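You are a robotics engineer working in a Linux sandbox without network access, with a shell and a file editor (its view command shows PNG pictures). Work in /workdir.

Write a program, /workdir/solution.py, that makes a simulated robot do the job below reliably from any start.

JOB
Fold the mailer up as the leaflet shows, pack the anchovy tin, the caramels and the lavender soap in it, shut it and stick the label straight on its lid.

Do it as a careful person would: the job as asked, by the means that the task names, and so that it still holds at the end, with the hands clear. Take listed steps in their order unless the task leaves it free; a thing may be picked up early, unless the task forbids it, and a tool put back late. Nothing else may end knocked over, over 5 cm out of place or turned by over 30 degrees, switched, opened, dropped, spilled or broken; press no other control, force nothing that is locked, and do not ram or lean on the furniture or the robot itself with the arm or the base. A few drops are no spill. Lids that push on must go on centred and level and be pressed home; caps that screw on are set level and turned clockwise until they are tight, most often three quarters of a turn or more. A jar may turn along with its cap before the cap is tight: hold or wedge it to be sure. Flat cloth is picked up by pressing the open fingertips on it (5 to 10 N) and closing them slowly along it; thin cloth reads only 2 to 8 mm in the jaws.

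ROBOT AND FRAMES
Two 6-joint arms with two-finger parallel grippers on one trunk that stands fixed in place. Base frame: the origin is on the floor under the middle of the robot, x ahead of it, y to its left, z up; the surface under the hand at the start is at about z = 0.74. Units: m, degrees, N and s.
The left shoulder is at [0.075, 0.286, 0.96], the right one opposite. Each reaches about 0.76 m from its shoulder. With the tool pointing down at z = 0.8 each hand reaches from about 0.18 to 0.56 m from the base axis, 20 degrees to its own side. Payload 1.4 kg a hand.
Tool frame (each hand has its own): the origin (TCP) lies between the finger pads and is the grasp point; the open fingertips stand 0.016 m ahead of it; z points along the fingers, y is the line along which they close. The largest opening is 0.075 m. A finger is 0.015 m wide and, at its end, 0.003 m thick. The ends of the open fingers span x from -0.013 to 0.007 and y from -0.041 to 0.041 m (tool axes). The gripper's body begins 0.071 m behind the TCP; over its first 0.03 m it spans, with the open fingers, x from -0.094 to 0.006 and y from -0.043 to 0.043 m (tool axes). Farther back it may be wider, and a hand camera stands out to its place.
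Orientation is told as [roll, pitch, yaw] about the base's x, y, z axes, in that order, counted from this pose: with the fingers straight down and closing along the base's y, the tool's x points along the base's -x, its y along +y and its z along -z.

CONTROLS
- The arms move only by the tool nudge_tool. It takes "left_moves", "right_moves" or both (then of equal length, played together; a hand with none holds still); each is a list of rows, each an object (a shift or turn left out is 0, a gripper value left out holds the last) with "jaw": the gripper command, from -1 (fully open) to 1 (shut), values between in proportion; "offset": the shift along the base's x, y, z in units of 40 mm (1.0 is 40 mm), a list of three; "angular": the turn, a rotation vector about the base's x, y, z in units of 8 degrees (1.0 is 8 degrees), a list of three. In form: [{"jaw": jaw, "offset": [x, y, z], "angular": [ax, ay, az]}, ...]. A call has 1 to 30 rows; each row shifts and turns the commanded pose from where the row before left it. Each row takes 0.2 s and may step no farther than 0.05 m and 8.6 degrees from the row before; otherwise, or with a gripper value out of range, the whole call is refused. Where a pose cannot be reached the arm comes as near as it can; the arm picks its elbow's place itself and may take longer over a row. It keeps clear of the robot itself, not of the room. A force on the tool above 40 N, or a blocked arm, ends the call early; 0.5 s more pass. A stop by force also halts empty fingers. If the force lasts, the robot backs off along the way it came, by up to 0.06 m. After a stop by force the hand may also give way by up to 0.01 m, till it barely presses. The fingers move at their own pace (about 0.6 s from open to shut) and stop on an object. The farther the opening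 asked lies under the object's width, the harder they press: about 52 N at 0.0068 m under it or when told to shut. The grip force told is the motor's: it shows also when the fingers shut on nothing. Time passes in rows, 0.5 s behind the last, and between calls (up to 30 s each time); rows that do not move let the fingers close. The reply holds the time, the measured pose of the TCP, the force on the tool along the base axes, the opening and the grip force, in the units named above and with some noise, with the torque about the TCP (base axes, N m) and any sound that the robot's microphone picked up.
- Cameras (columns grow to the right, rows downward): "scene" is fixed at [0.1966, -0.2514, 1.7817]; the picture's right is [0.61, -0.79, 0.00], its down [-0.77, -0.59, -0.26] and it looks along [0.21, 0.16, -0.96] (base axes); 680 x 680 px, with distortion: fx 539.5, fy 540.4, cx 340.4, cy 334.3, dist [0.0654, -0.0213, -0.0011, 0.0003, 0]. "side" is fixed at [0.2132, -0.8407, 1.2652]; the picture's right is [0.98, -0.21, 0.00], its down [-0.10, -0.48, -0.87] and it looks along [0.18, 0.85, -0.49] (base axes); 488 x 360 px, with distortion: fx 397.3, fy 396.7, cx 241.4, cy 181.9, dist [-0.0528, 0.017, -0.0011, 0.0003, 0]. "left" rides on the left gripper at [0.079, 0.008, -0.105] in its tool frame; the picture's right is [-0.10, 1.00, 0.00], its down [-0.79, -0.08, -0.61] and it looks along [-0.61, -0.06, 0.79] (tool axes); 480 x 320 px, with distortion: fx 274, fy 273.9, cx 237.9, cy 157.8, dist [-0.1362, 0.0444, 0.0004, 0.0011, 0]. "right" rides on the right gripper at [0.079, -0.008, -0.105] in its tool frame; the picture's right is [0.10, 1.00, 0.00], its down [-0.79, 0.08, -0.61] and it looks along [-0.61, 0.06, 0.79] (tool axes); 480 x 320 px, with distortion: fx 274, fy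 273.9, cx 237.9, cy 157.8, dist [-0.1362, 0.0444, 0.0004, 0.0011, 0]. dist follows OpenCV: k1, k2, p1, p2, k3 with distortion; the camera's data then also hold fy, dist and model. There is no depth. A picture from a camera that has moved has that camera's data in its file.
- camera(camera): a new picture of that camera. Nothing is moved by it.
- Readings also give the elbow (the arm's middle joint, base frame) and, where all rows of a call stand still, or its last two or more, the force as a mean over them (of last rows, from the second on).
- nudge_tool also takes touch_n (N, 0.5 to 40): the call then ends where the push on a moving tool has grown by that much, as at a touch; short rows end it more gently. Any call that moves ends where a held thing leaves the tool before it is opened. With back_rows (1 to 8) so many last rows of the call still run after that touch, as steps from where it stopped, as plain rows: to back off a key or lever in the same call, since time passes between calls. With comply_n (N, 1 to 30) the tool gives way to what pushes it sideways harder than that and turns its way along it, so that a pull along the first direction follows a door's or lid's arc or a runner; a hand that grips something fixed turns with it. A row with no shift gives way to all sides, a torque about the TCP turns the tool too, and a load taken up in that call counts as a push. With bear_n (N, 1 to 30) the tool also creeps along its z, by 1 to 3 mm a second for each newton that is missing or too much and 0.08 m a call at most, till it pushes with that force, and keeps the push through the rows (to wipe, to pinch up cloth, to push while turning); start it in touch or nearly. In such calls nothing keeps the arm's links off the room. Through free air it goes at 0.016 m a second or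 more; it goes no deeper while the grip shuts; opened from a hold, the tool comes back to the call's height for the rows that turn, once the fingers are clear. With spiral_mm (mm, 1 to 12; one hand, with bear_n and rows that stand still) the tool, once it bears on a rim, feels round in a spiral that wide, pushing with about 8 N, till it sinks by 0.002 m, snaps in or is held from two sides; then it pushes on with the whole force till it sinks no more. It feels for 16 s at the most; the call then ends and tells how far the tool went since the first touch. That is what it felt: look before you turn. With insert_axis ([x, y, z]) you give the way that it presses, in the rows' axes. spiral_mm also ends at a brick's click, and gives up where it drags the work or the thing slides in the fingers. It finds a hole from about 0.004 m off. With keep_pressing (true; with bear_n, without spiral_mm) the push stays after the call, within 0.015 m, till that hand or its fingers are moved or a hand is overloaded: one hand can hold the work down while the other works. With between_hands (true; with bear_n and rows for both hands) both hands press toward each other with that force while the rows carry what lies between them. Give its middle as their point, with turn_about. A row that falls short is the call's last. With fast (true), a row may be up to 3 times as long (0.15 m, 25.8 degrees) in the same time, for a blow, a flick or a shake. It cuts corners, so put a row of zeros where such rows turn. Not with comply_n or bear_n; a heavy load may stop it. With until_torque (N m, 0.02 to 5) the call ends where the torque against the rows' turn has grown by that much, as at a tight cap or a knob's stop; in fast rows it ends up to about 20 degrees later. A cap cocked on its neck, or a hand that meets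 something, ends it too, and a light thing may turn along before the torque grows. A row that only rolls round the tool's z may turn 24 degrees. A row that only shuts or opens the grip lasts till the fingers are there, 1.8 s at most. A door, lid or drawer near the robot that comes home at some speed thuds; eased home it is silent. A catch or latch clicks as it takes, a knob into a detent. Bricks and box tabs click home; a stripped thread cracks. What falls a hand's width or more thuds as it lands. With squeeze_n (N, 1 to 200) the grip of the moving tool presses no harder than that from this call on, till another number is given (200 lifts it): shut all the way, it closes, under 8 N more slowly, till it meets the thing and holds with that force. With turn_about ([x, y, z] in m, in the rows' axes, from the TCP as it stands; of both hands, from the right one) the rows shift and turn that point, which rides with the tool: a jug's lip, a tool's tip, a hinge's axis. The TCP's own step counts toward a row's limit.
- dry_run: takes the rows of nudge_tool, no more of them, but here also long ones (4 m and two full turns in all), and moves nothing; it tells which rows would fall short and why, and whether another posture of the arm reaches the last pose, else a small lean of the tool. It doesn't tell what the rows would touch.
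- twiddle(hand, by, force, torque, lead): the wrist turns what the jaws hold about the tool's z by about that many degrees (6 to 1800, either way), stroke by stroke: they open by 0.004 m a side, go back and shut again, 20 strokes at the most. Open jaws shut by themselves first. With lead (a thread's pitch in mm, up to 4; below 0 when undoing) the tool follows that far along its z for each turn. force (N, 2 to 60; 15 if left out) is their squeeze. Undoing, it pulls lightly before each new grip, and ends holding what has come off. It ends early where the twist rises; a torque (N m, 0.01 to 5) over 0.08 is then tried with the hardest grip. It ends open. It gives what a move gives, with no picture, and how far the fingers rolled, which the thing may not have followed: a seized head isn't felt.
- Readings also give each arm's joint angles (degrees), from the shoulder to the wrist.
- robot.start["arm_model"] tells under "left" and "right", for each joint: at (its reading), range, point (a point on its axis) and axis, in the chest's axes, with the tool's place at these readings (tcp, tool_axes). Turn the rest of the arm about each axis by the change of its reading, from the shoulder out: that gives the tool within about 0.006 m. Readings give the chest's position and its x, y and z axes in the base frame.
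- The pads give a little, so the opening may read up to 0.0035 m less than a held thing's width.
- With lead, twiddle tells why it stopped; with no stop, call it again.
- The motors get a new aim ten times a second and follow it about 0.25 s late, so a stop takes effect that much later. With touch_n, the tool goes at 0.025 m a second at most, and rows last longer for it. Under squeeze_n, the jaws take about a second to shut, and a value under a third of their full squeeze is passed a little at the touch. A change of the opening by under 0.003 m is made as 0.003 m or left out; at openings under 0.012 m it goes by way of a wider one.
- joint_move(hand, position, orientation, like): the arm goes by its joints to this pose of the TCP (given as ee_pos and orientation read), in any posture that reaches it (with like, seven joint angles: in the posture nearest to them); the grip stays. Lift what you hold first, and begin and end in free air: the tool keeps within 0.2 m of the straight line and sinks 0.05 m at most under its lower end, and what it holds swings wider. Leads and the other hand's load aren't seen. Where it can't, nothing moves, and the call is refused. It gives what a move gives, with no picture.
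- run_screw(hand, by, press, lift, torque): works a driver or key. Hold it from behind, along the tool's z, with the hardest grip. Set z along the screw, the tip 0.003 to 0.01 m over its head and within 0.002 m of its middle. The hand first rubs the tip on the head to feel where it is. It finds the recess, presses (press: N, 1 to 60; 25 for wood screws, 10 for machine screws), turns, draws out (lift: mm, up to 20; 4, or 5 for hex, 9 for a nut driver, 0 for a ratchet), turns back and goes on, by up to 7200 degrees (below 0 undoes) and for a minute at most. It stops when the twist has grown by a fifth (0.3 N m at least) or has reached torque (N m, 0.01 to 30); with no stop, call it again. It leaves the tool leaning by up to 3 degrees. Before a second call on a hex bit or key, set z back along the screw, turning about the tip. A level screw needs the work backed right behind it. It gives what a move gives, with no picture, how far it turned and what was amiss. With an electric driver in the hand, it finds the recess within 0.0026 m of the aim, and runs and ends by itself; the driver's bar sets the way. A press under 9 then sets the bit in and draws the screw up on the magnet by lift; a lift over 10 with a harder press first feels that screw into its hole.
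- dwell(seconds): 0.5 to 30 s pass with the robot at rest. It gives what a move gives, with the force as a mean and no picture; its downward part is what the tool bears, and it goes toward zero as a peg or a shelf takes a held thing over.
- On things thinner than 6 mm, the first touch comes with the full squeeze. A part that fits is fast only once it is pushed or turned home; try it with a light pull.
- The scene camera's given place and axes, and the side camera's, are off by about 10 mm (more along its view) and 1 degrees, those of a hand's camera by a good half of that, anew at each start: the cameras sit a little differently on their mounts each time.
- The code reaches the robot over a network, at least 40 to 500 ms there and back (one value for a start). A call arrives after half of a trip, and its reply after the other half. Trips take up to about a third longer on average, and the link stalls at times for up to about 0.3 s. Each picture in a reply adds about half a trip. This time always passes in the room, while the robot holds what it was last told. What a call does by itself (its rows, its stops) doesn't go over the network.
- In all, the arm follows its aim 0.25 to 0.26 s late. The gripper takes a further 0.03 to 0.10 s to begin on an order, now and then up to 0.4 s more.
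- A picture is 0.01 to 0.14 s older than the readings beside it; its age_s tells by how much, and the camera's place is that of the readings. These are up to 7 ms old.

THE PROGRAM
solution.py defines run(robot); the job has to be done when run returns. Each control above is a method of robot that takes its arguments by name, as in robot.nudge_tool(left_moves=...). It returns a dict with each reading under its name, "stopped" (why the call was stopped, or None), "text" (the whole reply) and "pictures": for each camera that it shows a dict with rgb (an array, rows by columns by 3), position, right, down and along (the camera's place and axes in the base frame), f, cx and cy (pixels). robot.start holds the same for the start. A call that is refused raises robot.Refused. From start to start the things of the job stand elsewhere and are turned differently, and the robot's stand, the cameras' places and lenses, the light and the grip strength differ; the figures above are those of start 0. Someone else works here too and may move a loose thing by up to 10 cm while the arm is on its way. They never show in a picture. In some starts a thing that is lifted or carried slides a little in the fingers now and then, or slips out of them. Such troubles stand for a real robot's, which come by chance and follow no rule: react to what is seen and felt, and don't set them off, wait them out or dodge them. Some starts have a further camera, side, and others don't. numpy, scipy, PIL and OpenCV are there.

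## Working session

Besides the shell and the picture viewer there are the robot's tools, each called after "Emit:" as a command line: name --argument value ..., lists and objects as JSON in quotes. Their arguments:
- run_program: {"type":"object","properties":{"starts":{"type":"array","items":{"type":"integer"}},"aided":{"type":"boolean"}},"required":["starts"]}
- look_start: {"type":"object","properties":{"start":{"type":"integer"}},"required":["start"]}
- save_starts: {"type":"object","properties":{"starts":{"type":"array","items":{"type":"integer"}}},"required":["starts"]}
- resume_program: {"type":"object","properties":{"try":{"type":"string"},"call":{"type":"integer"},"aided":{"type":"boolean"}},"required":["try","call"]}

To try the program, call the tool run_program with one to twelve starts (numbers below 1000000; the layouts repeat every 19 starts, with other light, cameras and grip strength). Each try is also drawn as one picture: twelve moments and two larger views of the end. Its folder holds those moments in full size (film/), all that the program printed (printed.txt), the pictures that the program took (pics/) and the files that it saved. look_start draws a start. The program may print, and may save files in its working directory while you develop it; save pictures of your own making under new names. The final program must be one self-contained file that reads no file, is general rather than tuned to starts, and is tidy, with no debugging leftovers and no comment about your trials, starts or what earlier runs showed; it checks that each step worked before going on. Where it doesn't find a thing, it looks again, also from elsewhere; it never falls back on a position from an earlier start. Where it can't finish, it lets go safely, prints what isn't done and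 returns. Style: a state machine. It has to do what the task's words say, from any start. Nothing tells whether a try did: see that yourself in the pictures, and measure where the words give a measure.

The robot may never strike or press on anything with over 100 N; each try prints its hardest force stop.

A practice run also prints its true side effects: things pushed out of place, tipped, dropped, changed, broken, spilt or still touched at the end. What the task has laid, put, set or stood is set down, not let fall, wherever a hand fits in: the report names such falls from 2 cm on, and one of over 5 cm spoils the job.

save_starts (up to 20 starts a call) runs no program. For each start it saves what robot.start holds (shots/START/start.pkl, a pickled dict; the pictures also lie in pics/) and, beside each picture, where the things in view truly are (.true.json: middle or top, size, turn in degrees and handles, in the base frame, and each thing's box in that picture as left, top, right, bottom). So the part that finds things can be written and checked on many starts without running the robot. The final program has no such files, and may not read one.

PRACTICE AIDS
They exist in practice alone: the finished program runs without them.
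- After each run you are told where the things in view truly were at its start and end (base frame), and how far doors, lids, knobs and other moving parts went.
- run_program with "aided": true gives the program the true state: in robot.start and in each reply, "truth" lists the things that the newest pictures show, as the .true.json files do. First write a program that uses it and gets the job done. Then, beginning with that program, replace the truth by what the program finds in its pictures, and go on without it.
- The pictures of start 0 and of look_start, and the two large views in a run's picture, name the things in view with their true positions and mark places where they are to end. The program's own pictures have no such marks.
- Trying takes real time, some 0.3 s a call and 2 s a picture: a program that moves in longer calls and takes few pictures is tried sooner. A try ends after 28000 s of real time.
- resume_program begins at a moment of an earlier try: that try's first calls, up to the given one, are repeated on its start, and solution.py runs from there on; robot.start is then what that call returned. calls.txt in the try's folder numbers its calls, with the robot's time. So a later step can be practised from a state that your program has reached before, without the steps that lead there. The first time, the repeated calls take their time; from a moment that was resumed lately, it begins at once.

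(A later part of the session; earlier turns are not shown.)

```bash
cd /workdir; cat src/b_mailer.py src/c_room.py src/d_base.py
```

```text
# ---------------------------------------------------------------- the things
# The mailer's own frame: origin under the middle of the floor panel, x toward the lid, y to the left, z up.

CARD = 0.0028
UP = np.array([0.0, 0.0, 1.0])


def mirrored(half):
    return half + [(x, -y) for x, y in half[::-1]]


def cut_blank():
    """Each panel as (parent, point on its crease, direction away from the crease, outline on the flat blank)."""
    notch = [(-120.8 + 11 * np.cos(a), 11 * np.sin(a)) for a in np.radians([22, 56, 90])]
    tuck = [(236.8, 81.5), (274, 81.5), (286, 77), (292.8, 62)]
    ear = [(61, 95), (61, 148), (103.5, 148), (117.8, 122.5), (119, 95)]
    wing = [(124, 87.5), (128, 100), (136.8, 112), (173.5, 140), (210.5, 140), (229.5, 87.5)]
    panels = {
        "floor": (None, (0, 0), (1, 0), mirrored([(-59, 98.3), (59, 98.3)])),
        "front": ("floor", (-59, 0), (-1, 0), mirrored(notch + [(-120.8, 95), (-59, 95)])),
        "back": ("floor", (59, 0), (1, 0), mirrored([(59, 95), (122.2, 95)])),
        "lid": ("back", (122.2, 0), (1, 0), mirrored([(122.2, 87.5), (236.8, 87.5)])),
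        "tuck": ("lid", (236.8, 0), (1, 0), mirrored(tuck)),
    }
    for hand, s in SIDE.items():
        sided = {
            "front ear": ("front", 95, [(-x, y) for x, y in ear]),
            "back ear": ("back", 95, ear),
            "wing": ("lid", 87.5, wing),
            "outer": ("floor", 98.3, [(-59.8, 98.3), (-59.8, 161.3), (59.8, 161.3), (59.8, 98.3)]),
            "top": (hand + " outer", 161.3, [(-56, 161.3), (-56, 168.2), (56, 168.2), (56, 161.3)]),
            "inner": (hand + " top", 168.2, [(-56, 168.2), (-53, 227), (53, 227), (56, 168.2)]),
        }
        for name, (parent, crease, outline) in sided.items():
            panels[f"{hand} {name}"] = (parent, (0, s * crease), (0, s), [(x, s * y) for x, y in outline])
    return {name: (parent, np.r_[np.array(point) / 1000, CARD / 2], np.r_[out, 0.0], np.array(outline) / 1000)
            for name, (parent, point, out, outline) in panels.items()}


PANELS = cut_blank()


def folded(angles):
    """For each panel, the pose that takes points of the flat blank to their folded place."""
    poses = {None: np.eye(4)}
    for name, (parent, point, out, _) in PANELS.items():
        R = turn(np.array([out[1], -out[0], 0]) * np.radians(angles.get(name, 0.0)))
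        poses[name] = poses[parent] @ frame(point - R @ point, R)
    return poses


def hinges(panel):
    """The creases between a panel and the floor."""
    return [] if panel == "floor" else [panel] + hinges(PANELS[panel][0])


def rectangle(length, width):
    return np.array([(1, 1), (-1, 1), (-1, -1), (1, -1)]) * [length / 2, width / 2]


CREASES = [name for name in PANELS if name != "floor"]
GOODS = {
    "anchovy tin": {"size": (0.092, 0.048, 0.018), "hand": "left", "bed": 0.054, "lean": 10},
    "caramels": {"size": (0.085, 0.042, 0.018), "hand": "left", "bed": -0.057, "lean": -10},
    "lavender soap": {"size": (0.062, 0.040, 0.018), "hand": "right", "bed": -0.003, "lean": 0},
}
LABEL = rectangle(0.092, 0.091)  # in the feeder's frame, whose x points from the label's free end into the feeder
FEEDER, FEEDER_TOP = rectangle(0.118, 0.12) + [0.036, 0], 0.075
LEAFLET = frame(R=ry(-59))  # the sheet, in the frame of the middle of its lower edge


# ---------------------------------------------------------------- keeping clear

def arm_balls():
    """Balls that cover an arm: link, place, radius and which way the ball goes with the jaws."""
    balls = [(0, x, 0, 0.007, 0.05, 0) for x in (-0.2, -0.165, -0.125, -0.085, -0.045)]
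    balls += [(0, -0.25, 0, -0.044, 0.066, 0), (1, -0.036, 0, 0.027, 0.047, 0), (1, 0.07, 0, -0.067, 0.031, 0),
              (1, 0.103, 0, -0.069, 0.025, 0), (1, 0.045, 0, -0.03, 0.035, 0), (1, 0.03, 0, -0.04, 0.03, 0), (1, 0.04, 0, -0.074, 0.033, 0),
              (2, 0, 0, -0.03, 0.03, 0), (3, -0.044, 0, -0.14, 0.031, 0), (3, -0.044, 0, -0.11, 0.031, 0),
              (3, 0.088, 0, -0.115, 0.025, 0), (3, 0.04, 0, -0.125, 0.012, 0)]
    pairs = [(1, 0, 0.012, 0, 0.033, 0), (3, -0.1, 0.034, -0.099, 0.013, 0), (3, -0.085, 0.035, -0.105, 0.016, 0),
             (3, -0.044, 0.04, -0.1, 0.014, 0)]
    pairs += [(3, x, y, -0.086, 0.015, 0) for x in (-0.08, -0.056, -0.032, -0.009) for y in (0.01, 0.029)]
    for z, thick in ((-0.06, 0.024), (-0.045, 0.017), (-0.03, 0.011), (-0.018, 0.008), (-0.008, 0.006), (0.002, 0.0045), (0.01, 0.0035)):
        r = max(thick / 2, 0.003)
        back = np.interp(z, [-0.058, -0.03, 0.016], [-0.094, -0.047, -0.005]) + 1.3 * r
        count = int((0.007 - back) / max(1.5 * r, 0.008)) + 2
        pairs += [(3, x, thick - r, z, r, 1) for x in np.linspace(0.007 - r, min(back, 0.007 - r), count)]
    return np.array(balls + pairs + [(k, x, -y, z, r, -j) for k, x, y, z, r, j in pairs])


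BALLS = arm_balls()
RADII = BALLS[:, 4]


def balls_at(arm, q, opening, balls=BALLS):
    """The middles of an arm's balls; q and the opening may be stacks."""
    T, points, axes = arm.chain(q)
    pitch, top, roll = axes[..., 3, :], SIDE[arm.name] * axes[..., 4, :], -SIDE[arm.name] * axes[..., 5, :]
    fore = unit(points[..., 3, :] - points[..., 2, :])
    fore = fore * np.cos(0.24) + np.cross(pitch, fore) * np.sin(0.24)
    links = [np.stack([fore, pitch, np.cross(fore, pitch), points[..., 3, :]], -2),
             np.stack([top, pitch, np.cross(top, pitch), points[..., 3, :]], -2),
             np.stack([top, np.cross(roll, top), roll, points[..., 5, :]], -2), np.swapaxes(T[..., :3, :], -1, -2)]
    local = np.c_[balls[:, 1:4], np.ones(len(balls))]
    middles = np.empty(q.shape[:-1] + (len(balls), 3))
    for k, link in enumerate(links):
        middles[..., balls[:, 0] == k, :] = local[balls[:, 0] == k] @ link
    return middles + balls[:, 5:6] * (np.asarray(opening)[..., None] / 2 * T[..., :3, 1])[..., None, :]


class Slab:
    """A convex outline with a thickness, standing on the x-y plane of a pose."""

    def __init__(self, pose, outline, thickness):
        outline = cv2.convexHull(np.float32(outline))[:, 0].astype(float)
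        sides = unit(np.roll(outline, -1, 0) - outline)
        normals = np.c_[sides[:, 1], -sides[:, 0]]
        normals = np.vstack([normals, unit(normals + np.roll(normals, 1, 0))])
        planes = np.c_[normals, 0 * normals[:, 0], -(normals * np.vstack([outline, outline])).sum(1)]
        self.planes = np.vstack([[0, 0, 1, -thickness / 2], planes]) @ inverse(pose)
        self.half = thickness / 2

    def distance(self, points):
        """How far points lie outside the slab; below zero inside it."""
        off = self.planes[:, :3] @ points.reshape(-1, 3).T + self.planes[:, 3:]
        beside, above = off[1:].max(0), abs(off[0]) - self.half
        outside = np.hypot(np.maximum(beside, 0), np.maximum(above, 0))
        return (outside + np.minimum(np.maximum(beside, above), 0)).reshape(points.shape[:-1])


def off_robot(points):
    """How far points lie from the robot's trunk and shoulders."""
    x, y, z = np.moveaxis(points, -1, 0)
    ahead, above = x - 0.16, abs(z - 0.8275) - 0.0375
    trunk = np.hypot(np.maximum(ahead, 0), np.maximum(above, 0)) + np.minimum(np.maximum(ahead, above), 0)
    return np.minimum(trunk, np.sqrt((x - 0.065) ** 2 + (abs(y) - 0.3) ** 2 + np.maximum(z - 0.96, 0) ** 2) - 0.055)


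def between(balls, radii, others, other_radii):
    """The least room between two sets of balls, or stacks of sets."""
    squares = (balls ** 2).sum(-1)[..., None] + (others ** 2).sum(-1)[..., None, :] - 2 * balls @ np.swapaxes(others, -1, -2)
    return (np.sqrt(np.maximum(squares, 0)) - radii[:, None] - other_radii).min((-1, -2))


class Router:
    """Finds ways for one arm between slabs, the table, the robot and the other arm."""

    def __init__(self, hands, hand, slabs, opening, load=None):
        self.arm, self.slabs, self.opening, self.load = hands[hand], slabs, opening, load
        other = hands[OTHER[hand]]
        self.other = balls_at(other, other.posture(other.goal), other.opening)

    def room(self, poses):
        """The least room (m) that is left at each pose."""
        poses = np.asarray(poses)
        q = self.arm.posture(poses)
        balls, radii = balls_at(self.arm, q, self.opening), RADII
        rooms = [self.arm.slack(q), (off_robot(balls) - radii).min(-1) - 0.008,
                 between(balls, radii, self.other, radii) - 0.008,
                 (balls[..., 2] - radii + np.where(BALLS[:, 5] == 0, -0.004, 0.03)).min(-1) - TABLE]
        if self.load is not None:
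            balls, radii = np.concatenate([balls, place(poses, self.load)], -2), np.r_[radii, [0.009] * len(self.load)]
        return np.min(rooms + [(slab.distance(balls) - radii).min(-1) for slab in self.slabs], 0)

    def route(self, goal, margin=0.02):
        """Poses that lead to the goal."""
        start, s = self.arm.goal, SIDE[self.arm.name]
        first, last = self.room([start, goal])
        if last < -0.01:
            raise Trouble(f"the {self.arm.name} hand has no room at {np.round(goal[:3, 3], 3)}")
        ends = np.array([np.r_[place(T, TIP), attitude(T[:3, :3])] for T in (start, goal)])
        home = np.array([0.3, s * 0.28, TABLE + 0.14, 0, 12, 0])
        ways = [[], [np.r_[home[:3], ends[1, 3:]]], [np.r_[home[:3], ends[0, 3:]]], [home], list(ends + [0, 0, 0.05, 0, 0, 0])]
        chance = np.random.default_rng(0)
        for k in range(200):
            count = 1 if k < 70 else 2
            middles = [ends[0] + (ends[1] - ends[0]) * (j + chance.uniform(0.1, 0.9)) / count for j in range(count)]
            ways.append([m + [-0.02, s * 0.04, 0.04, 0, 5, 0] + chance.normal(0, [0.05, 0.08, 0.04, 30, 12, 12]) for m in middles])
        best, most = None, -0.025
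        for way in ways:
            poses = [tip_at(v[:3], aim(*v[3:])) for v in way] + [goal]
            path = np.array([T for A, B in zip([start] + poses, poses) for T in line(A, B, 0.022, 8.0)])
            due = np.minimum(margin, np.minimum(*[room - 0.003 + 0.15 * length(place(path, TIP) - end[:3])
                                                  for room, end in zip((first, last), ends)]))
            spare = (self.room(path) - due).min()
            if spare > most and self.arm.slack(self.arm.posture(path)).min() > min(first, last, 0.002) - 0.002:
                best, most = poses, spare
            if most >= -0.001:
                break
        if best is None:
            raise Trouble(f"the {self.arm.name} hand finds no way to {np.round(goal[:3, 3], 3)}")
        return best


# ---------------------------------------------------------------- looking and getting about

AHEAD, LEFT = np.array([1.0, 0.0, 0.0]), np.array([0.0, 1.0, 0.0])
SPINE = np.array([0.007, 0.0, 0.016])  # the end of the fingers' straight edge
AREAS = {"mailer": (0.18, 0.62, -0.3, 0.38), "feeder": (0.25, 0.8, -0.65, 0.2), "leaflet": (0.5, 0.95, -0.4, 0.5),
         **{name: (0.15, 0.8, -0.62, 0.68) for name in GOODS}}
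YAWS = {"mailer": np.arange(0, 360, 6), "feeder": np.arange(-70, 71, 10), "leaflet": np.arange(-32, 33, 4),
        **{name: np.arange(0, 180, 15) for name in GOODS}}


class Moved(Trouble):
    """A thing is no longer where the hand set out for."""


def jaws_at(opening):
    return 1 - 2 * opening / 0.075


def sided(hand, yaw, ahead, leftward):
    """Tool axes as given for work on the left side, mirrored for the right."""
    return aim(SIDE[hand] * yaw, ahead, SIDE[hand] * leftward)


def agreement(marks, thing):
    """How many marks of a thing the pictures should show, and the share of them that they do."""
    agreed = [ok for _, owner, _, ok in marks if owner == thing]
    return len(agreed), sum(agreed) / max(len(agreed), 1)


class Worker:
    """Looks at the things and moves the hands among them. Poses called local are in the mailer's frame."""

    def __init__(self, hands):
        self.hands, self.sight = hands, Sight(hands)
        self.angles = dict.fromkeys(CREASES, 0.0)
        self.loads, self.edges, self.views = {}, [], []

    @property
    def box(self):
        return self.sight.pose("mailer")

    def expect(self, condition, otherwise):
        if not condition:
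            raise Trouble(otherwise)

    def trace(self, text, hand=None, tip=TIP):
        pass

    # ------------------------------------------------------------ looking

    def take_views(self, cameras=None):
        """New pictures; a hand that presses on something is bent, and takes none."""
        self.views = [self.sight.view(c) for c in cameras or self.sight.cameras if c not in HANDS or length(self.hands[c].push) < 5]

    def tell_creases(self):
        self.sight.state[STATE["creases"]] = np.radians([self.angles[c] for c in CREASES])

    def fit(self, things, slack):
        """Fit to the newest pictures; slack holds the creases that are in more doubt than usual."""
        self.tell_creases()
        return self.sight.fit(self.views, things, [slack.get(c, 2.0 if self.angles[c] else 0.7) for c in CREASES])

    def search(self, thing, near=False):
        """Search the newest pictures for a thing: near its last place, or all over."""
        area, yaws, height = AREAS.get(thing), YAWS.get(thing), TABLE
        if near:
            x, y, height = self.sight.pose(thing)[:3, 3]
            area = (x - 0.14, x + 0.14, y - 0.14, y + 0.14)
            yaws = heading(self.sight.pose(thing)) + np.arange(-60, 61, 6) if thing in ("mailer", "label") else yaws
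        self.tell_creases()
        pose, match = self.sight.find(self.views, thing, area, yaws, height)
        self.trace(f"search {thing} {match:.2f}")
        return pose if match > (0.2 if thing == "leaflet" else 0.45) else None

    def locate(self, thing, stirred=0.0, slack={}, anywhere=False):
        """Measure a thing in the newest pictures, where it may have shifted by so much.

        Gives the share of its edges that agree, or 0 if it wasn't seen.
        """
        sight, tries = self.sight, []
        for searching in (False, True):
            kept, known = (sight.state.copy(), sight.doubt.copy(), dict(sight.heights)), thing in sight.heights
            pose = self.search(thing, known and not anywhere) if searching else sight.pose(thing) if known else None
            if pose is not None:
                shift = 0.012 if searching else stirred
                sight.suppose(thing, pose, shift, shift * (300 if thing == "mailer" else 700))
                state, doubt, marks = self.fit([thing], slack)
                count, share = agreement(marks, thing)
                self.trace(f"locate {thing} {count} {share:.2f}")
                if count >= 8:
                    tries.append((share - 0.1 * searching, pose, state, doubt))
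            sight.state, sight.doubt, sight.heights = kept
            if tries and tries[-1][0] > 0.72:
                break
        share, pose, state, doubt = max(tries, key=lambda t: t[0], default=(0,) * 4)
        if share < 0.45:
            return 0.0
        sight.heights[thing] = pose[2, 3]
        sight.accept(state, doubt)
        if thing == "mailer":
            for crease, angle in zip(CREASES, np.degrees(state[STATE["creases"]])):
                if self.angles[crease] or crease in slack:
                    self.angles[crease] = angle
        return share

    def look(self, stirred=0.003, slack={}, cameras=None):
        """Look at the mailer. Tells whether it was seen."""
        self.take_views(cameras)
        return self.locate("mailer", stirred, slack)

    def measure(self, creases, low, high):
        """Find in the newest pictures how far some creases, which bend alike, are folded."""
        self.tell_creases()
        angles = np.arange(low, high + 1.0, 4.0 / len(creases))
        scores = self.sight.scan(self.views, creases, angles) - 0.04 * abs(angles - self.angles[creases[0]])
        self.trace(f"scan {creases[0]} {angles[scores.argmax()]:.0f} {scores.max():.0f}")
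        if scores.max() > 3:
            self.angles.update(dict.fromkeys(creases, angles[scores.argmax()] + 1e-3))

    def check(self, ranges, stirred=0.003):
        """Look at the mailer after work on some creases; ranges tells for each group how far it may be folded now."""
        self.take_views()
        return self.assess(ranges, stirred)

    def assess(self, ranges, stirred):
        seen = self.locate("mailer", stirred, {crease: 6.0 for group in ranges for crease in group})
        for group, (low, high) in ranges.items():
            self.measure(group, low, high)
        return self.locate("mailer", 0.001 if seen else stirred, {crease: 2.5 for group in ranges for crease in group})

    def reassess(self, ranges):
        """Look at the mailer after a mishap: till its sides are up, it may lie on its floor or on its back."""
        sight, outcomes = self.sight, []
        self.take_views()
        for root in ("floor", "back") if 3 < max(self.angles["back"], 90 * (("back",) in ranges)) else ("floor",):
            kept = sight.state.copy(), sight.doubt.copy(), dict(self.angles)
            sight.root = root
            outcomes.append((self.assess(ranges, 0.008) + 0.03 * (root == "floor"), root, sight.state, sight.doubt, self.angles))
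            sight.state, sight.doubt, self.angles = kept
            if outcomes[0][0] > 0.85:
                break
        share, sight.root, state, doubt, self.angles = max(outcomes, key=lambda outcome: outcome[0])
        sight.accept(state, doubt)
        return share > 0.4

    # ------------------------------------------------------------ getting about

    def solid(self, thing):
        """A slab that covers a thing other than the mailer."""
        pose = self.sight.pose(thing)
        if thing == "feeder":
            return Slab(pose, np.vstack([FEEDER, LABEL]), FEEDER_TOP + 0.002)
        if thing == "leaflet":
            return Slab(pose @ LEAFLET @ frame(-0.05 * UP), rectangle(0.3, 0.425) + [0.148, 0], 0.05)
        return Slab(pose, rectangle(*GOODS[thing]["size"][:2]), GOODS[thing]["size"][2])

    def solids(self, *but):
        return [self.solid(thing) for thing in self.sight.heights if thing not in ("mailer", "label") + but]

    def panels(self):
        """The local pose of each panel."""
        poses = folded(self.angles)
        return {name: inverse(poses[self.sight.root]) @ poses[name] for name in PANELS}

    def outline(self):
        """Local points along the edges of the panels."""
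        panels = self.panels()
        return np.vstack([place(panels[p.name], np.vstack([p.corners, p.marks[1::3, :3]])) for p in PARTS if p.thing == "mailer"])

    def router(self, hand, jaw=None, but=()):
        opening = self.hands[hand].opening if jaw is None else 0.075 * (1 - jaw) / 2
        raised = [Slab(self.box @ T, PANELS[name][3], CARD) for name, T in self.panels().items() if abs(T[2, 2] - 1) + abs(T[2, 3]) > 0.003]
        return Router(self.hands, hand, raised + self.solids(*but), opening, self.loads.get(hand))

    def rise(self, hand, height):
        goal = self.hands[hand].goal
        if place(goal, TIP)[2] < TABLE + height - 0.002:
            self.hands.go(hand, shifted(goal, UP * (TABLE + height - place(goal, TIP)[2])))

    def travel(self, hand, pose, height, jaw=None):
        """To a pose, by way of a height over the table."""
        self.rise(hand, min(height, 0.1))
        self.hands.anchor(hand)
        router, fall = self.router(hand, jaw), max(0.0, TABLE + height - place(pose, TIP)[2])
        ways = [way * fall * share for share in (1, 0.5) for way in (UP, UP / 2 + pose[:3, 2] / min(2 * pose[2, 2], -1), pose[:3, 2] / min(pose[2, 2], -0.5))]
        above = max((shifted(pose, way) for way in ways), key=lambda T: min(0.012, router.room(line(pose, T, 0.02)).min()))
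        self.trace(f"room {hand[0]} {router.room(line(pose, above, 0.02) + [pose]).min() * 1e3:.0f}")
        self.hands.go(hand, *router.route(above), pose, jaw=jaw, rest=1, free=True)

    def approach(self, hand, local, height, jaw=None):
        """Travel to a local pose, and make sure there that the mailer has stayed."""
        aimed = self.box @ local
        self.travel(hand, aimed, height, jaw)
        seen = self.look(cameras=["scene", *HANDS]) or self.look(0.01)
        if not seen or length((self.box @ local - aimed)[:3, 3]) > 0.012:
            raise Moved("the mailer has moved")
        if length(gap(self.box @ local, self.hands[hand].goal)[:3]) > 0.0015:
            self.go(hand, local, step=0.004, rest=1, free=True)

    def park(self, hand):
        """Wait beside the mailer, with the camera on it."""
        x, y = self.box[:2, 3]
        pose = tip_at([max(x - 0.07, 0.29), y + SIDE[hand] * 0.25, TABLE + 0.16], sided(hand, -25, 8, -14))
        if length(gap(pose, self.hands[hand].goal)) > 0.04:
            self.travel(hand, pose, 0.12)

    def go(self, hand, *poses, push=None, **options):
        """Straight lines through local poses, with a local push."""
        self.hands.go(hand, *[self.box @ T for T in poses], push=None if push is None else self.box[:3, :3] @ push, **options)

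    def follow(self, paths, jaws=None, pushes={}, **options):
        """Paths of local poses, with local pushes."""
        self.hands.follow({h: [self.box @ T for T in path] for h, path in paths.items()}, jaws,
                          pushes={h: np.asarray(p) @ self.box[:3, :3].T for h, p in pushes.items()}, **options)

    def press(self, hand, push, rows=3):
        self.hands.press(hand, self.box[:3, :3] @ push, rows)

    def take_along(self, hands, shifts):
        """Move a thing on which these hands press over the table, by a stack of ever greater shifts, and lift off it."""
        arms = {h: self.hands[h] for h in hands}
        paths = {h: shifts @ tip_at(place(arm.pose, arm.contact), arm.goal[:3, :3], arm.contact) for h, arm in arms.items()}
        drags = {h: 2 * unit(np.gradient(place(paths[h], arm.contact), axis=0) + 1e-9) for h, arm in arms.items()}
        self.hands.follow(paths, pushes={h: drags[h] - 4 * UP for h in arms}, rest=2)
        for _ in range(4):
            lags = [(place(arm.goal, arm.contact) - place(arm.pose, arm.contact)) * [1, 1, 0] for arm in arms.values()]
            self.trace(f"lags {np.array(lags)[:, :2].ravel() * 1e3}")
            if max(map(length, lags)) < 0.003:
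                break
            for arm, lag in zip(arms.values(), lags):
                arm.push = 2 * lag / max(length(lag), 0.004) - 4 * UP
            self.hands.send({h: [arm.correct()] * 3 for h, arm in arms.items()})
        self.hands.follow({h: [arm.goal] * 2 for h, arm in arms.items()}, pushes=dict.fromkeys(arms, -3 * UP))
        self.hands.follow({h: line(arm.goal, shifted(arm.goal, 0.025 * UP), 0.008) for h, arm in arms.items()})
        for arm in arms.values():
            arm.contact = TIP

    # ------------------------------------------------------------ the survey

    def stand_aside(self, hand, x=0.28, y=0.5):
        pose = tip_at([x, SIDE[hand] * y, TABLE + 0.23], sided(hand, 0, 0, 0))
        self.hands.anchor(hand)
        jaw = None if hand in self.loads else OPEN
        self.hands.go(hand, *self.router(hand, jaw).route(pose), jaw=jaw, rest=1, free=True)

    def calibrate(self, hand):
        """Look at the blank from many sides, which tells the errors of the arm and of its camera."""
        views, mount = [], self.sight.view(hand).mount
        for swing in ((0, 0, 0), (-40, 22, 5), (-95, 8, -12), (-55, -6, -38), (0, 25, -20), (35, 8, -48), (85, 0, -35), (50, -10, -15)):
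            R, router = sided(hand, *swing), self.router(hand, OPEN)
            ray = R @ unit([-0.42, 0, 1])
            target = place(self.box, [0.05, 0, 0])
            poses = [tip_at(target + shift - far * ray, R, mount[:3, 3]) for far in (0.3, 0.35)
                     for shift in np.array([(x, SIDE[hand] * y, 0) for y in (0, 0.06, 0.12) for x in (0, -0.05, 0.05, -0.1)])]
            poses = [T for T, room in zip(poses, router.room(poses)) if room > 0.025 and place(T, TIP)[2] > TABLE + 0.115]
            if poses:
                self.hands.go(hand, *router.route(poses[0]), rest=1, free=True)
                self.look(cameras=[hand], stirred=0.0001)
                views += self.views
        self.expect(len(views) > 3, f"the {hand} hand can't look at the blank")
        self.sight.find_fingertips(hand, views)

    def seek(self, things):
        """Find things, from one place after another till all are found."""
        for x, y in ((0.28, 0.5), (0.26, 0.34), (0.24, 0.57), (0.37, 0.24)):
            for hand in sorted(HANDS, key=lambda h: -SIDE[h] * self.hands[h].tip[1]):
                self.stand_aside(hand, x, y)
            self.take_views()
            self.edges = max(self.edges, self.sight.table_edges(self.views[0]), key=len)
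            if "leaflet" in things and self.search("leaflet") is not None:
                self.sight.suppose("leaflet", self.search("leaflet"))
            things = [t for t in things if not (t in self.sight.heights if t == "leaflet" else self.locate(t, 0.004, anywhere=True))]
            if not things:
                return
        self.expect(things == ["leaflet"], f"not found: {', '.join(things)}")

    def survey(self):
        self.hands.limber()
        self.seek(["mailer"])
        for hand in HANDS:
            self.calibrate(hand)
            self.stand_aside(hand)
        self.seek(["mailer", "feeder", "leaflet", *GOODS])
```

```bash
cd /workdir; cat src/e_fold.py
```

```text
# ---------------------------------------------------------------- folding

def pad(R, facing, opening=0.075):
    """The inner corner of that fingertip whose pad faces the given way."""
    return SPINE - np.array([0, opening / 2, 0]) * np.sign(R[:, 1] @ facing)


def behind_edge(T, edge, R, tip, depth):
    """The tool pose in which a finger lies against an edge of the panel T and reaches behind it."""
    along = R[:, 2] - max(0.0, R[:, 2] @ T[:3, 2]) * T[:3, 2]
    return tip_at(place(T, edge) + depth * unit(along), R, tip)


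FLANK = np.array([-0.016, 0, 0.004])  # a point on the fingers' slanting edge


class Folder(Worker):
    """The moves that fold the mailer up. The hand that is named works; the other holds."""

    def __init__(self, hands):
        super().__init__(hands)
        self.rolled, self.folds, self.holder = set(), {}, None

    @property
    def locked(self):
        """The sides that were rolled in and have stayed up."""
        return {side for side in self.rolled if self.angles[side + " outer"] > 75}

    def hold(self, hand, x, y, R, force=20.0, height=0.1, raised=0.0):
        """Press the mailer down with the shut fingers, at a spot that may be raised by so much till then."""
        self.approach(hand, tip_at([x, y, 0.015 + raised], R), height, SHUT)
        self.holder = hand
        self.go(hand, tip_at([x, y, CARD], R), step=0.005, push=-3 * UP)
        self.press(hand, -force * UP)

    def hold_strip(self, hand):
        self.hold(hand, -0.008, SIDE[hand] * 0.142, sided(hand, 30, 4, -33), 22)

    def let_go(self, hand, height=0.1):
        """Ease the push, and draw the fingers back along their length."""
        self.press(hand, -2 * UP)
        here = self.hands[hand].pose
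        back = -here[:3, 2] / max(0.5, -here[2, 2])
        self.hands.go(hand, shifted(here, 0.012 * UP), step=0.006)
        self.hands.go(hand, shifted(here, 0.012 * UP + (height - 0.012) * back))

    def reach_edge(self, hand, edge, inward, R, force):
        """Set an open finger on the table beside a flat panel and push its pad against the cut edge.

        Gives the height at which the fingertip reads there.
        """
        arm = self.hands[hand]
        arm.contact = tip = pad(R, inward)
        for down in (3.0, 4.5, 6.0):
            self.go(hand, tip_at(edge - 0.011 * inward + 0.008 * UP, R, tip), step=0.008, rest=1, free=True)
            self.go(hand, tip_at(edge - 0.008 * inward, R, tip), step=0.003, push=-3 * UP, rest=1)
            ground = np.clip(place(arm.pose, tip)[2] - TABLE, -0.004, 0.005)
            self.trace("down", hand, tip)
            self.go(hand, tip_at(edge + ground * UP, R, tip), step=0.002, push=(2 + down / 2) * inward - down * UP)
            self.press(hand, force * inward - down * UP)
            self.trace("edge", hand, tip)
            if place(arm.pose, tip)[2] - TABLE < ground + 0.0006:
                break
            self.press(hand, -1.0 * UP)
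        self.press(hand, force * inward + 0.5 * UP)
        return ground

    def swing(self, hand, crease, goal, station, force=0.0, most=10.0, step=6.0, gain=150.0, rows=3):
        """Turn a crease to an angle; station(angle) gives the pose, the way the panel moves and a further push.

        The push that the crease needs is found on the way, from how far the fingertip trails, and is given
        back; None tells that the finger has slipped off the edge against which it pushed.
        """
        arm, start = self.hands[hand], self.angles[crease]
        marks = np.linspace(start, goal, int(abs(goal - start) / step) + 2)
        for last, mark in zip(marks, marks[1:]):
            poses, normals, pushes = zip(*[station(a) for a in np.linspace(last, mark, rows + 1)[1:]])
            self.angles[crease] = mark
            for _ in range(3):
                self.follow({hand: poses}, pushes={hand: [p + force * n for p, n in zip(pushes, normals)]})
                miss = (place(arm.goal, arm.contact) - place(arm.pose, arm.contact)) @ self.box[:3, :3]
                self.trace(f"swing {mark:.0f} force {force:.1f}", hand, arm.contact)
                if length(pushes[-1]) > 5 and miss @ unit(pushes[-1]) < -0.022:
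                    return None
                lag = miss @ normals[-1]
                spent, force = force >= most, np.clip(force + gain * lag, 0.0, most)
                if lag < 0.006 or spent or not gain:
                    break
                poses, normals, pushes = poses[-1:] * 2, normals[-1:] * 2, pushes[-1:] * 2
        return force

    def set_crease(self, hand, crease, station, force, seconds=8.0):
        """Hold a fold till it has set, and ease it back to where it will rest."""
        fold = self.folds[crease] = self.angles[crease]
        self.hands.call("dwell", seconds=seconds)
        self.trace("held", hand, self.hands[hand].contact)
        rest = 0.62 * (fold - 5)
        angles = np.linspace(fold, rest - 4, int((fold - rest) / 6) + 2)[1:]
        poses, normals, _ = zip(*[station(a) for a in angles])
        self.angles[crease] = rest
        self.follow({hand: poses}, pushes={hand: [n * force * max(0.0, (a - rest) / (fold - rest) - 0.3) for a, n in zip(angles, normals)]})

    def pry(self, hand, crease, station, lift, step):
        """Lift a flat panel by the grip of a pad on its cut edge, so far that it stays a little raised."""
        self.swing(hand, crease, step / 2, station, 0.5, gain=0, rows=4)
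        if self.swing(hand, crease, lift, station, 1.5, most=3, step=step, gain=50, rows=4) is not None:
            self.hands.call("dwell", seconds=3)
            self.swing(hand, crease, 10, station, 0.0, gain=0, step=2 * step, rows=5)

    def leave(self, hand, away, distance=0.04):
        """Move off a panel, and back along the fingers."""
        arm = self.hands[hand]
        off = shifted(arm.goal, self.box[:3, :3] @ away)
        self.hands.go(hand, off, shifted(off, -distance * off[:3, 2]), step=0.015)
        arm.contact = TIP

    # ------------------------------------------------------------ front and back

    def crease_walls(self, hand):
        """Crease the back wall by lifting all that lies before it, and the front wall on the way down."""
        s, helper = SIDE[hand], OTHER[hand]
        edge, ground = np.array([-0.1208, s * 0.036, 0.0]), 0.0

        def lifted(a):
            return inverse(folded({"back": a})["back"])

        def prying(a):
            T, R = lifted(a), sided(hand, -97, 5, -15)
            return tip_at(place(T, edge) + ground * UP, R, pad(R, AHEAD)), T[:3, 2], 8 * T[:3, 0]

        def resting(a):
            T, R = lifted(a), sided(hand, -92, 24, -24)
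            return behind_edge(T, edge, R, pad(R, AHEAD), 0.018), T[:3, 2], T[:3, 0] * np.interp(a, [20, 50], [2.5, 0])

        def on_floor(a):
            return tip_at(place(lifted(a), [0.015, -s * 0.02, CARD + 0.001]), sided(helper, np.interp(a, [10, 35], [-20, -65]), 0, -32))

        bent = self.angles["back"]
        self.approach(hand, shifted(prying(0)[0] if bent < 3 else resting(bent)[0], [-0.012 - 0.0003 * bent, 0, 0.03]), 0.06, OPEN)
        self.hold(helper, 0.092, -s * 0.02, sided(helper, -72, -5, -40), 20, 0.08, 0.0008 * bent * (self.sight.root == "floor"))
        self.sight.root = "back"
        for lift in (38, 42, 44):
            if self.angles["back"] < 3:
                ground = self.reach_edge(hand, edge, AHEAD, prying(0)[0][:3, :3], 8)
                self.pry(hand, "back", prying, lift, 7)
                self.leave(hand, -0.012 * AHEAD, 0.0)
                self.check({("back",): (0, 24)})
        self.expect(self.angles["back"] > 5, "the front edge of the blank didn't come up")
        first = self.angles["back"] = max(self.angles["back"] - 1, 7)
        self.go(hand, shifted(resting(first)[0], [-0.02, 0, 0]), step=0.01, rest=1, free=True)
        self.hands[hand].contact = pad(resting(first)[0][:3, :3], AHEAD)
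        self.go(hand, resting(first)[0], step=0.004, push=resting(first)[2])
        self.press(helper, -14 * UP)
        force = self.swing(hand, "back", 72, resting, 1.0, most=3, step=8, gain=50, rows=4)
        self.set_crease(hand, "back", resting, force, 6)

        rest = self.angles["back"]
        self.let_go(helper, 0.06)
        self.go(helper, shifted(on_floor(rest), 0.02 * UP), on_floor(rest), step=0.015, rest=1)
        down = np.linspace(rest, 7, 12)
        self.follow({helper: [on_floor(a) for a in down], hand: [resting(a - 1)[0] for a in down]})
        self.trace("tipped", hand, self.hands[hand].contact)
        self.sight.root, self.angles["front"] = "floor", 20.0
        station = self.front_station(hand, 0.036, 3.0, 0.075)
        pose, normal, push = station(20)
        self.follow({helper: line(on_floor(7), on_floor(0), 0.0012), hand: [pose] * 5}, pushes={helper: -22 * UP, hand: push + 2 * normal})
        self.trace("pressed", hand, self.hands[hand].contact)
        self.swing(hand, "front", 40, station, 2.5, most=8, step=5, gain=150)
        self.press(helper, -15 * UP)
        force = self.swing(hand, "front", 70, station, 2.5, most=5, step=8, gain=100)
        self.set_crease(hand, "front", station, force, 5)
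        self.leave(hand, -0.008 * AHEAD, 0.03)
        self.let_go(helper, 0.08)

    @staticmethod
    def front_station(hand, y, along, opening):
        def station(a):
            T = folded({"front": a})["front"]
            R = sided(hand, np.interp(a, [70, 150], [-92, -102]), np.interp(a, [60, 110, 150], [24, 12, 17]), -22)
            edge = [np.interp(a, [110, 150], [-0.1208, -0.114]), SIDE[hand] * y, 0]
            return behind_edge(T, edge, R, pad(R, AHEAD, opening), 0.015), T[:3, 2], T[:3, 0] * np.interp(a, [25, 55], [along, 0])
        return station

    def overfold_front(self, hand, fold):
        """Push the front wall far over, so that it springs back to upright."""
        helper, station = OTHER[hand], self.front_station(hand, 0.06, 1.5, 0.04)
        self.hold(helper, 0.018, SIDE[helper] * 0.083, sided(helper, 90, 5, -40), 18)
        self.approach(hand, shifted(station(self.angles["front"])[0], [-0.012, 0, 0]), 0.09, jaws_at(0.04))
        self.hands[hand].contact = pad(station(0)[0][:3, :3], AHEAD, 0.04)
        force = self.swing(hand, "front", fold, station, 1.0, most=5, step=10, gain=100)
        self.set_crease(hand, "front", station, force)
        self.leave(hand, -0.012 * AHEAD)
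        self.let_go(helper, 0.08)

    def overfold_back(self, hand, fold):
        """Push the back wall over by a wing of the lid, and farther on by the foot of the lid."""
        s, helper = SIDE[hand], OTHER[hand]

        def station(a):
            T = folded({**self.angles, "back": a})["lid"]
            R = sided(hand, 30, np.interp(a, [45, 80], [16, 3]), np.interp(a, [60, 110], [-58, -45]))
            return behind_edge(T, [0.185, s * 0.14, 0], R, SPINE, np.interp(a, [35, 60, 102, 130], [0.016, 0.025, 0.03, 0.08])), T[:3, 2], np.zeros(3)

        if fold < 110:
            self.hold(helper, -0.025, -s * 0.045, sided(helper, -90, 16, -28), 15)
        else:
            self.hold_strip(helper)
        self.approach(hand, shifted(station(self.angles["back"] - 6)[0], s * 0.045 * LEFT), 0.05, SHUT)
        self.go(hand, station(self.angles["back"] - 6)[0], step=0.015, rest=1, free=True)
        self.trace("behind", hand, SPINE)
        self.hands[hand].contact = SPINE
        force = self.swing(hand, "back", fold, station, 0.5, most=5, step=8, gain=80)
        self.set_crease(hand, "back", station, force)
        self.go(hand, tip_at(place(station(self.angles["back"] - 6)[0], TIP) + s * 0.05 * LEFT, sided(hand, 30, 16, -50)))
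        self.hands[hand].contact = TIP
        self.let_go(helper, 0.08)

    # ------------------------------------------------------------ ears

    def fold_ear(self, hand, end, fold):
        """Push an ear round low down, where the push hardly moves its wall."""
        s, ear, helper = SIDE[hand], f"{hand} {end} ear", OTHER[hand]
        x, swings = {"front": (-0.075, [(58, 20, -13), (60, 16, -18), (50, 16, -17)]),
                     "back": (0.075, [(40, -12, -30), (52, 12, -31), (62, 20, -29)])}[end]

        def station(a):
            T = folded({**self.angles, ear: a})[ear]
            R = sided(hand, *[np.interp(a, [0, 70, 145], k) for k in zip(*swings)])
            return tip_at(place(T, [x, s * 0.138, -0.005]), R), T[:3, 2], np.zeros(3)

        self.hold_strip(helper)
        self.approach(hand, shifted(station(self.angles[ear] - 18)[0], [0, 0.04 * s, 0.02]), 0.05, SHUT)
        self.go(hand, station(self.angles[ear] - 18)[0], step=0.012, rest=1, free=True)
        force = self.swing(hand, ear, fold, station, 0.7, most=3, step=10, gain=80)
        self.set_crease(hand, ear, station, min(force, 1.2))
        self.leave(hand, -0.012 * station(self.angles[ear])[1], 0.08)
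        self.let_go(helper)

    # ------------------------------------------------------------ sides

    def bend_side(self, hand, outer, roll):
        """Take a side strip to be bent so; gives the pose of its inner wall."""
        self.angles.update({hand + " outer": outer, hand + " top": roll / 2, hand + " inner": roll / 2})
        return folded(self.angles)[hand + " inner"]

    def strip_end(self, hand):
        """How high the end of a side strip stands."""
        return place(folded(self.angles)[hand + " inner"], [0, SIDE[hand] * 0.227, 0])[2]

    def pry_side(self, hand):
        """Lift the end of a flat strip by its cut edge, far enough for it to stay a little raised."""
        s, ground = SIDE[hand], 0.0
        edge, inward, R = np.array([-0.014, s * 0.227, 0.0]), -s * LEFT, sided(hand, 4, 21, -5)

        def prying(a):
            end = place(self.bend_side(hand, 1, 2 * a), edge)
            chord = unit(np.array([edge[0], s * 0.0983, 0]) - end)
            return tip_at(end + ground * UP, R, pad(R, inward)), s * np.cross(chord, AHEAD), chord * np.interp(a, [15, 25], [9, 7])

        self.approach(hand, shifted(prying(0)[0], -0.012 * inward + 0.03 * UP), 0.06, OPEN)
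        ground = self.reach_edge(hand, edge, inward, R, 9)
        self.angles[hand + " inner"] = 0.0
        self.pry(hand, hand + " inner", prying, 22, 4.5)
        self.leave(hand, -0.015 * inward, 0.0)
        self.check({(hand + " top", hand + " inner"): (0, 22)})

    def raise_side(self, hand):
        """Get a finger under the raised end of a strip, pinch it, and crease its outer wall."""
        s, arm, helper = SIDE[hand], self.hands[hand], OTHER[hand]
        edge, inward, opening = np.array([-0.005, s * 0.227, 0.0]), -s * LEFT, 0.05

        def under(k):
            T = self.bend_side(hand, outer + k * (18 - outer), roll + k * (24 - roll))
            R = sided(hand, 0, 15, np.interp(k, [0, 1], [-32, -42]))
            depth = min(0.03, (place(T, edge)[2] - 0.003) / -R[2, 2])
            return behind_edge(T, edge, R, pad(R, inward, opening), depth), T[:3, 2], -s * T[:3, 1]

        def pinched(*bends):
            T = self.bend_side(hand, *bends)
            return tip_at(place(T, [-0.002, s * 0.197, CARD / 2]), T[:3, :3] @ rx(-s * 90) @ aim(0, 20, 0))

        self.hold(helper, 0.025, -s * 0.032, sided(helper, -99, 22, -27), 24)
        for _ in range(3):
            if self.strip_end(hand) < 0.011:
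                self.pry_side(hand)
        self.expect(self.strip_end(hand) >= 0.011, f"the end of the {hand} strip didn't come up")
        outer, roll = self.angles[hand + " outer"], self.angles[hand + " top"] + self.angles[hand + " inner"]
        first = under(0)[0]
        if length(place(self.box @ first, TIP) - arm.tip) > 0.07:
            self.approach(hand, shifted(first, -0.025 * inward + 0.02 * UP), 0.06, jaws_at(opening))
        self.go(hand, shifted(first, -0.025 * inward + 0.002 * UP), step=0.01, jaw=jaws_at(opening), rest=1, free=True)
        arm.contact = pad(first[:3, :3], inward, opening)
        self.go(hand, first, step=0.005, push=1.5 * inward)
        self.trace("under", hand, arm.contact)
        for k in (0.33, 0.66, 1.0):
            pose, normal, push = under(k)
            self.go(hand, pose, step=0.006, push=push + 1.2 * normal)
        arm.contact = TIP
        self.go(hand, pinched(25, 27), step=0.004, jaw=SHUT, squeeze_n=20, rest=4)
        self.trace(f"pinched {arm.opening}", hand)
        for stops in (np.linspace((25, 27), (55, 16), 8), np.linspace((55, 16), (86, 8), 8)):
            self.follow({hand: [pinched(*a) for a in stops[1:]]}, pushes={hand: 1.5 * inward})
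        self.hands.call("dwell", seconds=6)
        self.trace("held", hand)
        self.follow({hand: [pinched(*a) for a in np.linspace((86, 8), (50, 16), 8)[1:]]})
        self.hands.grip(hand, jaws_at(0.03), squeeze_n=200)
        self.leave(hand, np.zeros(3), 0.05)
        self.let_go(helper)

    def draw_ears(self, hand, twist):
        """Lay the open fingers across two ears and close them: that pulls the front and the back upright."""
        s, R = SIDE[hand], rz(-SIDE[hand] * twist) @ sided(hand, 90, 0, -46)
        heights, openings = np.linspace(0.063, 0.053, 11), np.linspace(0.066, 0.032, 11)
        over = [tip_at([-0.002, s * 0.101, z], R, FLANK) for z in heights]
        self.approach(hand, shifted(over[0], 0.012 * UP), 0.10, jaws_at(openings[0]))
        self.hands[hand].contact, self.holder = FLANK, hand
        self.go(hand, over[0], step=0.004, push=-2 * UP)
        self.press(hand, -7 * UP)
        self.follow({hand: over[1:]}, {hand: jaws_at(openings[1:])}, {hand: -12 * UP}, rest=2)
        self.trace("drawn", hand, FLANK)

    @staticmethod
    def on_side(hand, x, twist):
        """The pose in which the shut fingers lie on top of a finished side."""
        return tip_at([x, SIDE[hand] * 0.092, 0.067], rz(-SIDE[hand] * twist) @ sided(hand, 90, 0, -43), FLANK)

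    def press_side(self, hand, twist, force=25.0, x=-0.004):
        self.approach(hand, shifted(self.on_side(hand, x, twist), 0.013 * UP), 0.10, SHUT)
        self.hands[hand].contact, self.holder = FLANK, hand
        self.go(hand, self.on_side(hand, x, twist), step=0.004, push=-2 * UP)
        self.press(hand, -force * UP, 10)
        self.trace("home", hand, FLANK)

    def lift_off(self, hand):
        """Take the fingers off the top of a side."""
        self.press(hand, -2 * UP, 4)
        self.hands.go(hand, shifted(self.hands[hand].goal, 0.03 * UP), step=0.008)
        self.hands[hand].contact = TIP

    def roll_side(self, hand, twist, firmness):
        """One open finger turns the inner wall over while the other backs the outer wall.

        The finger pushes close to the narrow top, so that this bends too far rather than too little:
        the tabs then scrape over the floor and spring into their slots.
        """
        s, helper = SIDE[hand], OTHER[hand]
        # For each stop: the place of each fingertip outward and up (mm), and the push outward and up (N).
        stops = [[172, 64, 211, 25, 0, 0], [150, 76, 189, 37, -0.7, 0.3], [122, 85, 161, 46, -1.2, 0.1], [92, 85, 131, 46, -2.2, -1.2],
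                 [86, 80, 116, 50, -2.5, -2.6], [84, 73, 102, 55, -2.8, -5 * firmness], [84, 64, 100, 53, -2.8, -6.5 * firmness],
                 [83, 54, 100, 48, -2.2, -5.5 * firmness], [78, 41, 100, 38, -1, -3], [72, 26, 101, 26, 0, -2], [68, 14, 101, 14, 0, -1]]

        def station(stop):
            lead, trail = np.array([[-8, s * stop[0], stop[1]], [-8, s * stop[2], stop[3]]]) / 1000
            R = rx(-s * np.degrees(np.arctan2(stop[1] - stop[3], stop[2] - stop[0]))) @ aim(0, 24, 0)
            return tip_at((lead + trail) / 2, R), jaws_at(min(0.075, length(lead - trail))), [0, s * stop[4], stop[5]]

        self.rolled.discard(hand)
        if helper in self.locked:
            self.press_side(helper, twist, 20)
        else:
            self.draw_ears(helper, twist)
        first = station(stops[0])[0]
        self.approach(hand, shifted(first, [0, s * 0.035, 0.02]), 0.05, OPEN)
        self.go(hand, first, rest=1, free=True)
        self.hands.heard = ""
        for last, stop in zip(stops, stops[1:]):
            poses, jaws, pushes = zip(*[station(k) for k in np.linspace(last, stop, 5)[1:]])
            self.follow({hand: poses}, {hand: jaws}, {hand: pushes}, squeeze_n=25)
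            self.trace(f"rolled {stop[:4]} {self.hands[hand].opening}", hand)
        if self.lock_side(hand):
            self.rolled.add(hand)
        self.bend_side(hand, *(90, 180) if hand in self.rolled else (52, 100))
        if "click" in self.hands.heard:
            self.press_side(hand, 10, 18)
            self.lift_off(hand)
        self.lift_off(helper)

    def lock_side(self, hand):
        """Pinch the foot of the double wall till its tabs click; if they don't, let the pads slide down it.

        Tells whether the wall has closed.
        """
        arm = self.hands[hand]

        def astride(z, y=0.095):
            return tip_at([-0.008, SIDE[hand] * y, z], aim(0, 24, 0))

        def clicked():
            return "click" in self.hands.heard

        for _ in range(4):
            self.go(hand, astride(0.013), step=0.002, jaw=SHUT, rest=4, squeeze_n=200)
            self.trace(f"pinched {arm.opening}", hand)
            opening = arm.opening
            if clicked() or opening < 0.0115:
                break
            self.go(hand, astride(0.014, 0.0985 - opening / 2), step=0.003, jaw=jaws_at(opening + 0.006), rest=2)
        for nip in (0.0085, 0.007) if opening < 0.0115 else ():
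            self.hands.grip(hand, jaws_at(0.016))
            if clicked():
                break
            self.go(hand, astride(0.036), step=0.006, rest=1)
            self.hands.grip(hand, jaws_at(nip))
            for push, z in zip((6, 10, 14, 17), np.linspace(0.03, 0.016, 4)):
                self.go(hand, astride(z), step=0.002, push=-push * UP, rest=1)
                self.trace(f"slid {push} {arm.opening}", hand)
                if clicked() or arm.tip[2] < TABLE + 0.016:
                    break
            self.go(hand, astride(max(arm.tip[2] - TABLE, 0.014)), rest=2)
        self.hands.grip(hand, jaws_at(0.035))
        self.go(hand, shifted(astride(0.085), [-0.012, -SIDE[hand] * 0.003, 0]))
        return clicked() or opening < 0.0115
```

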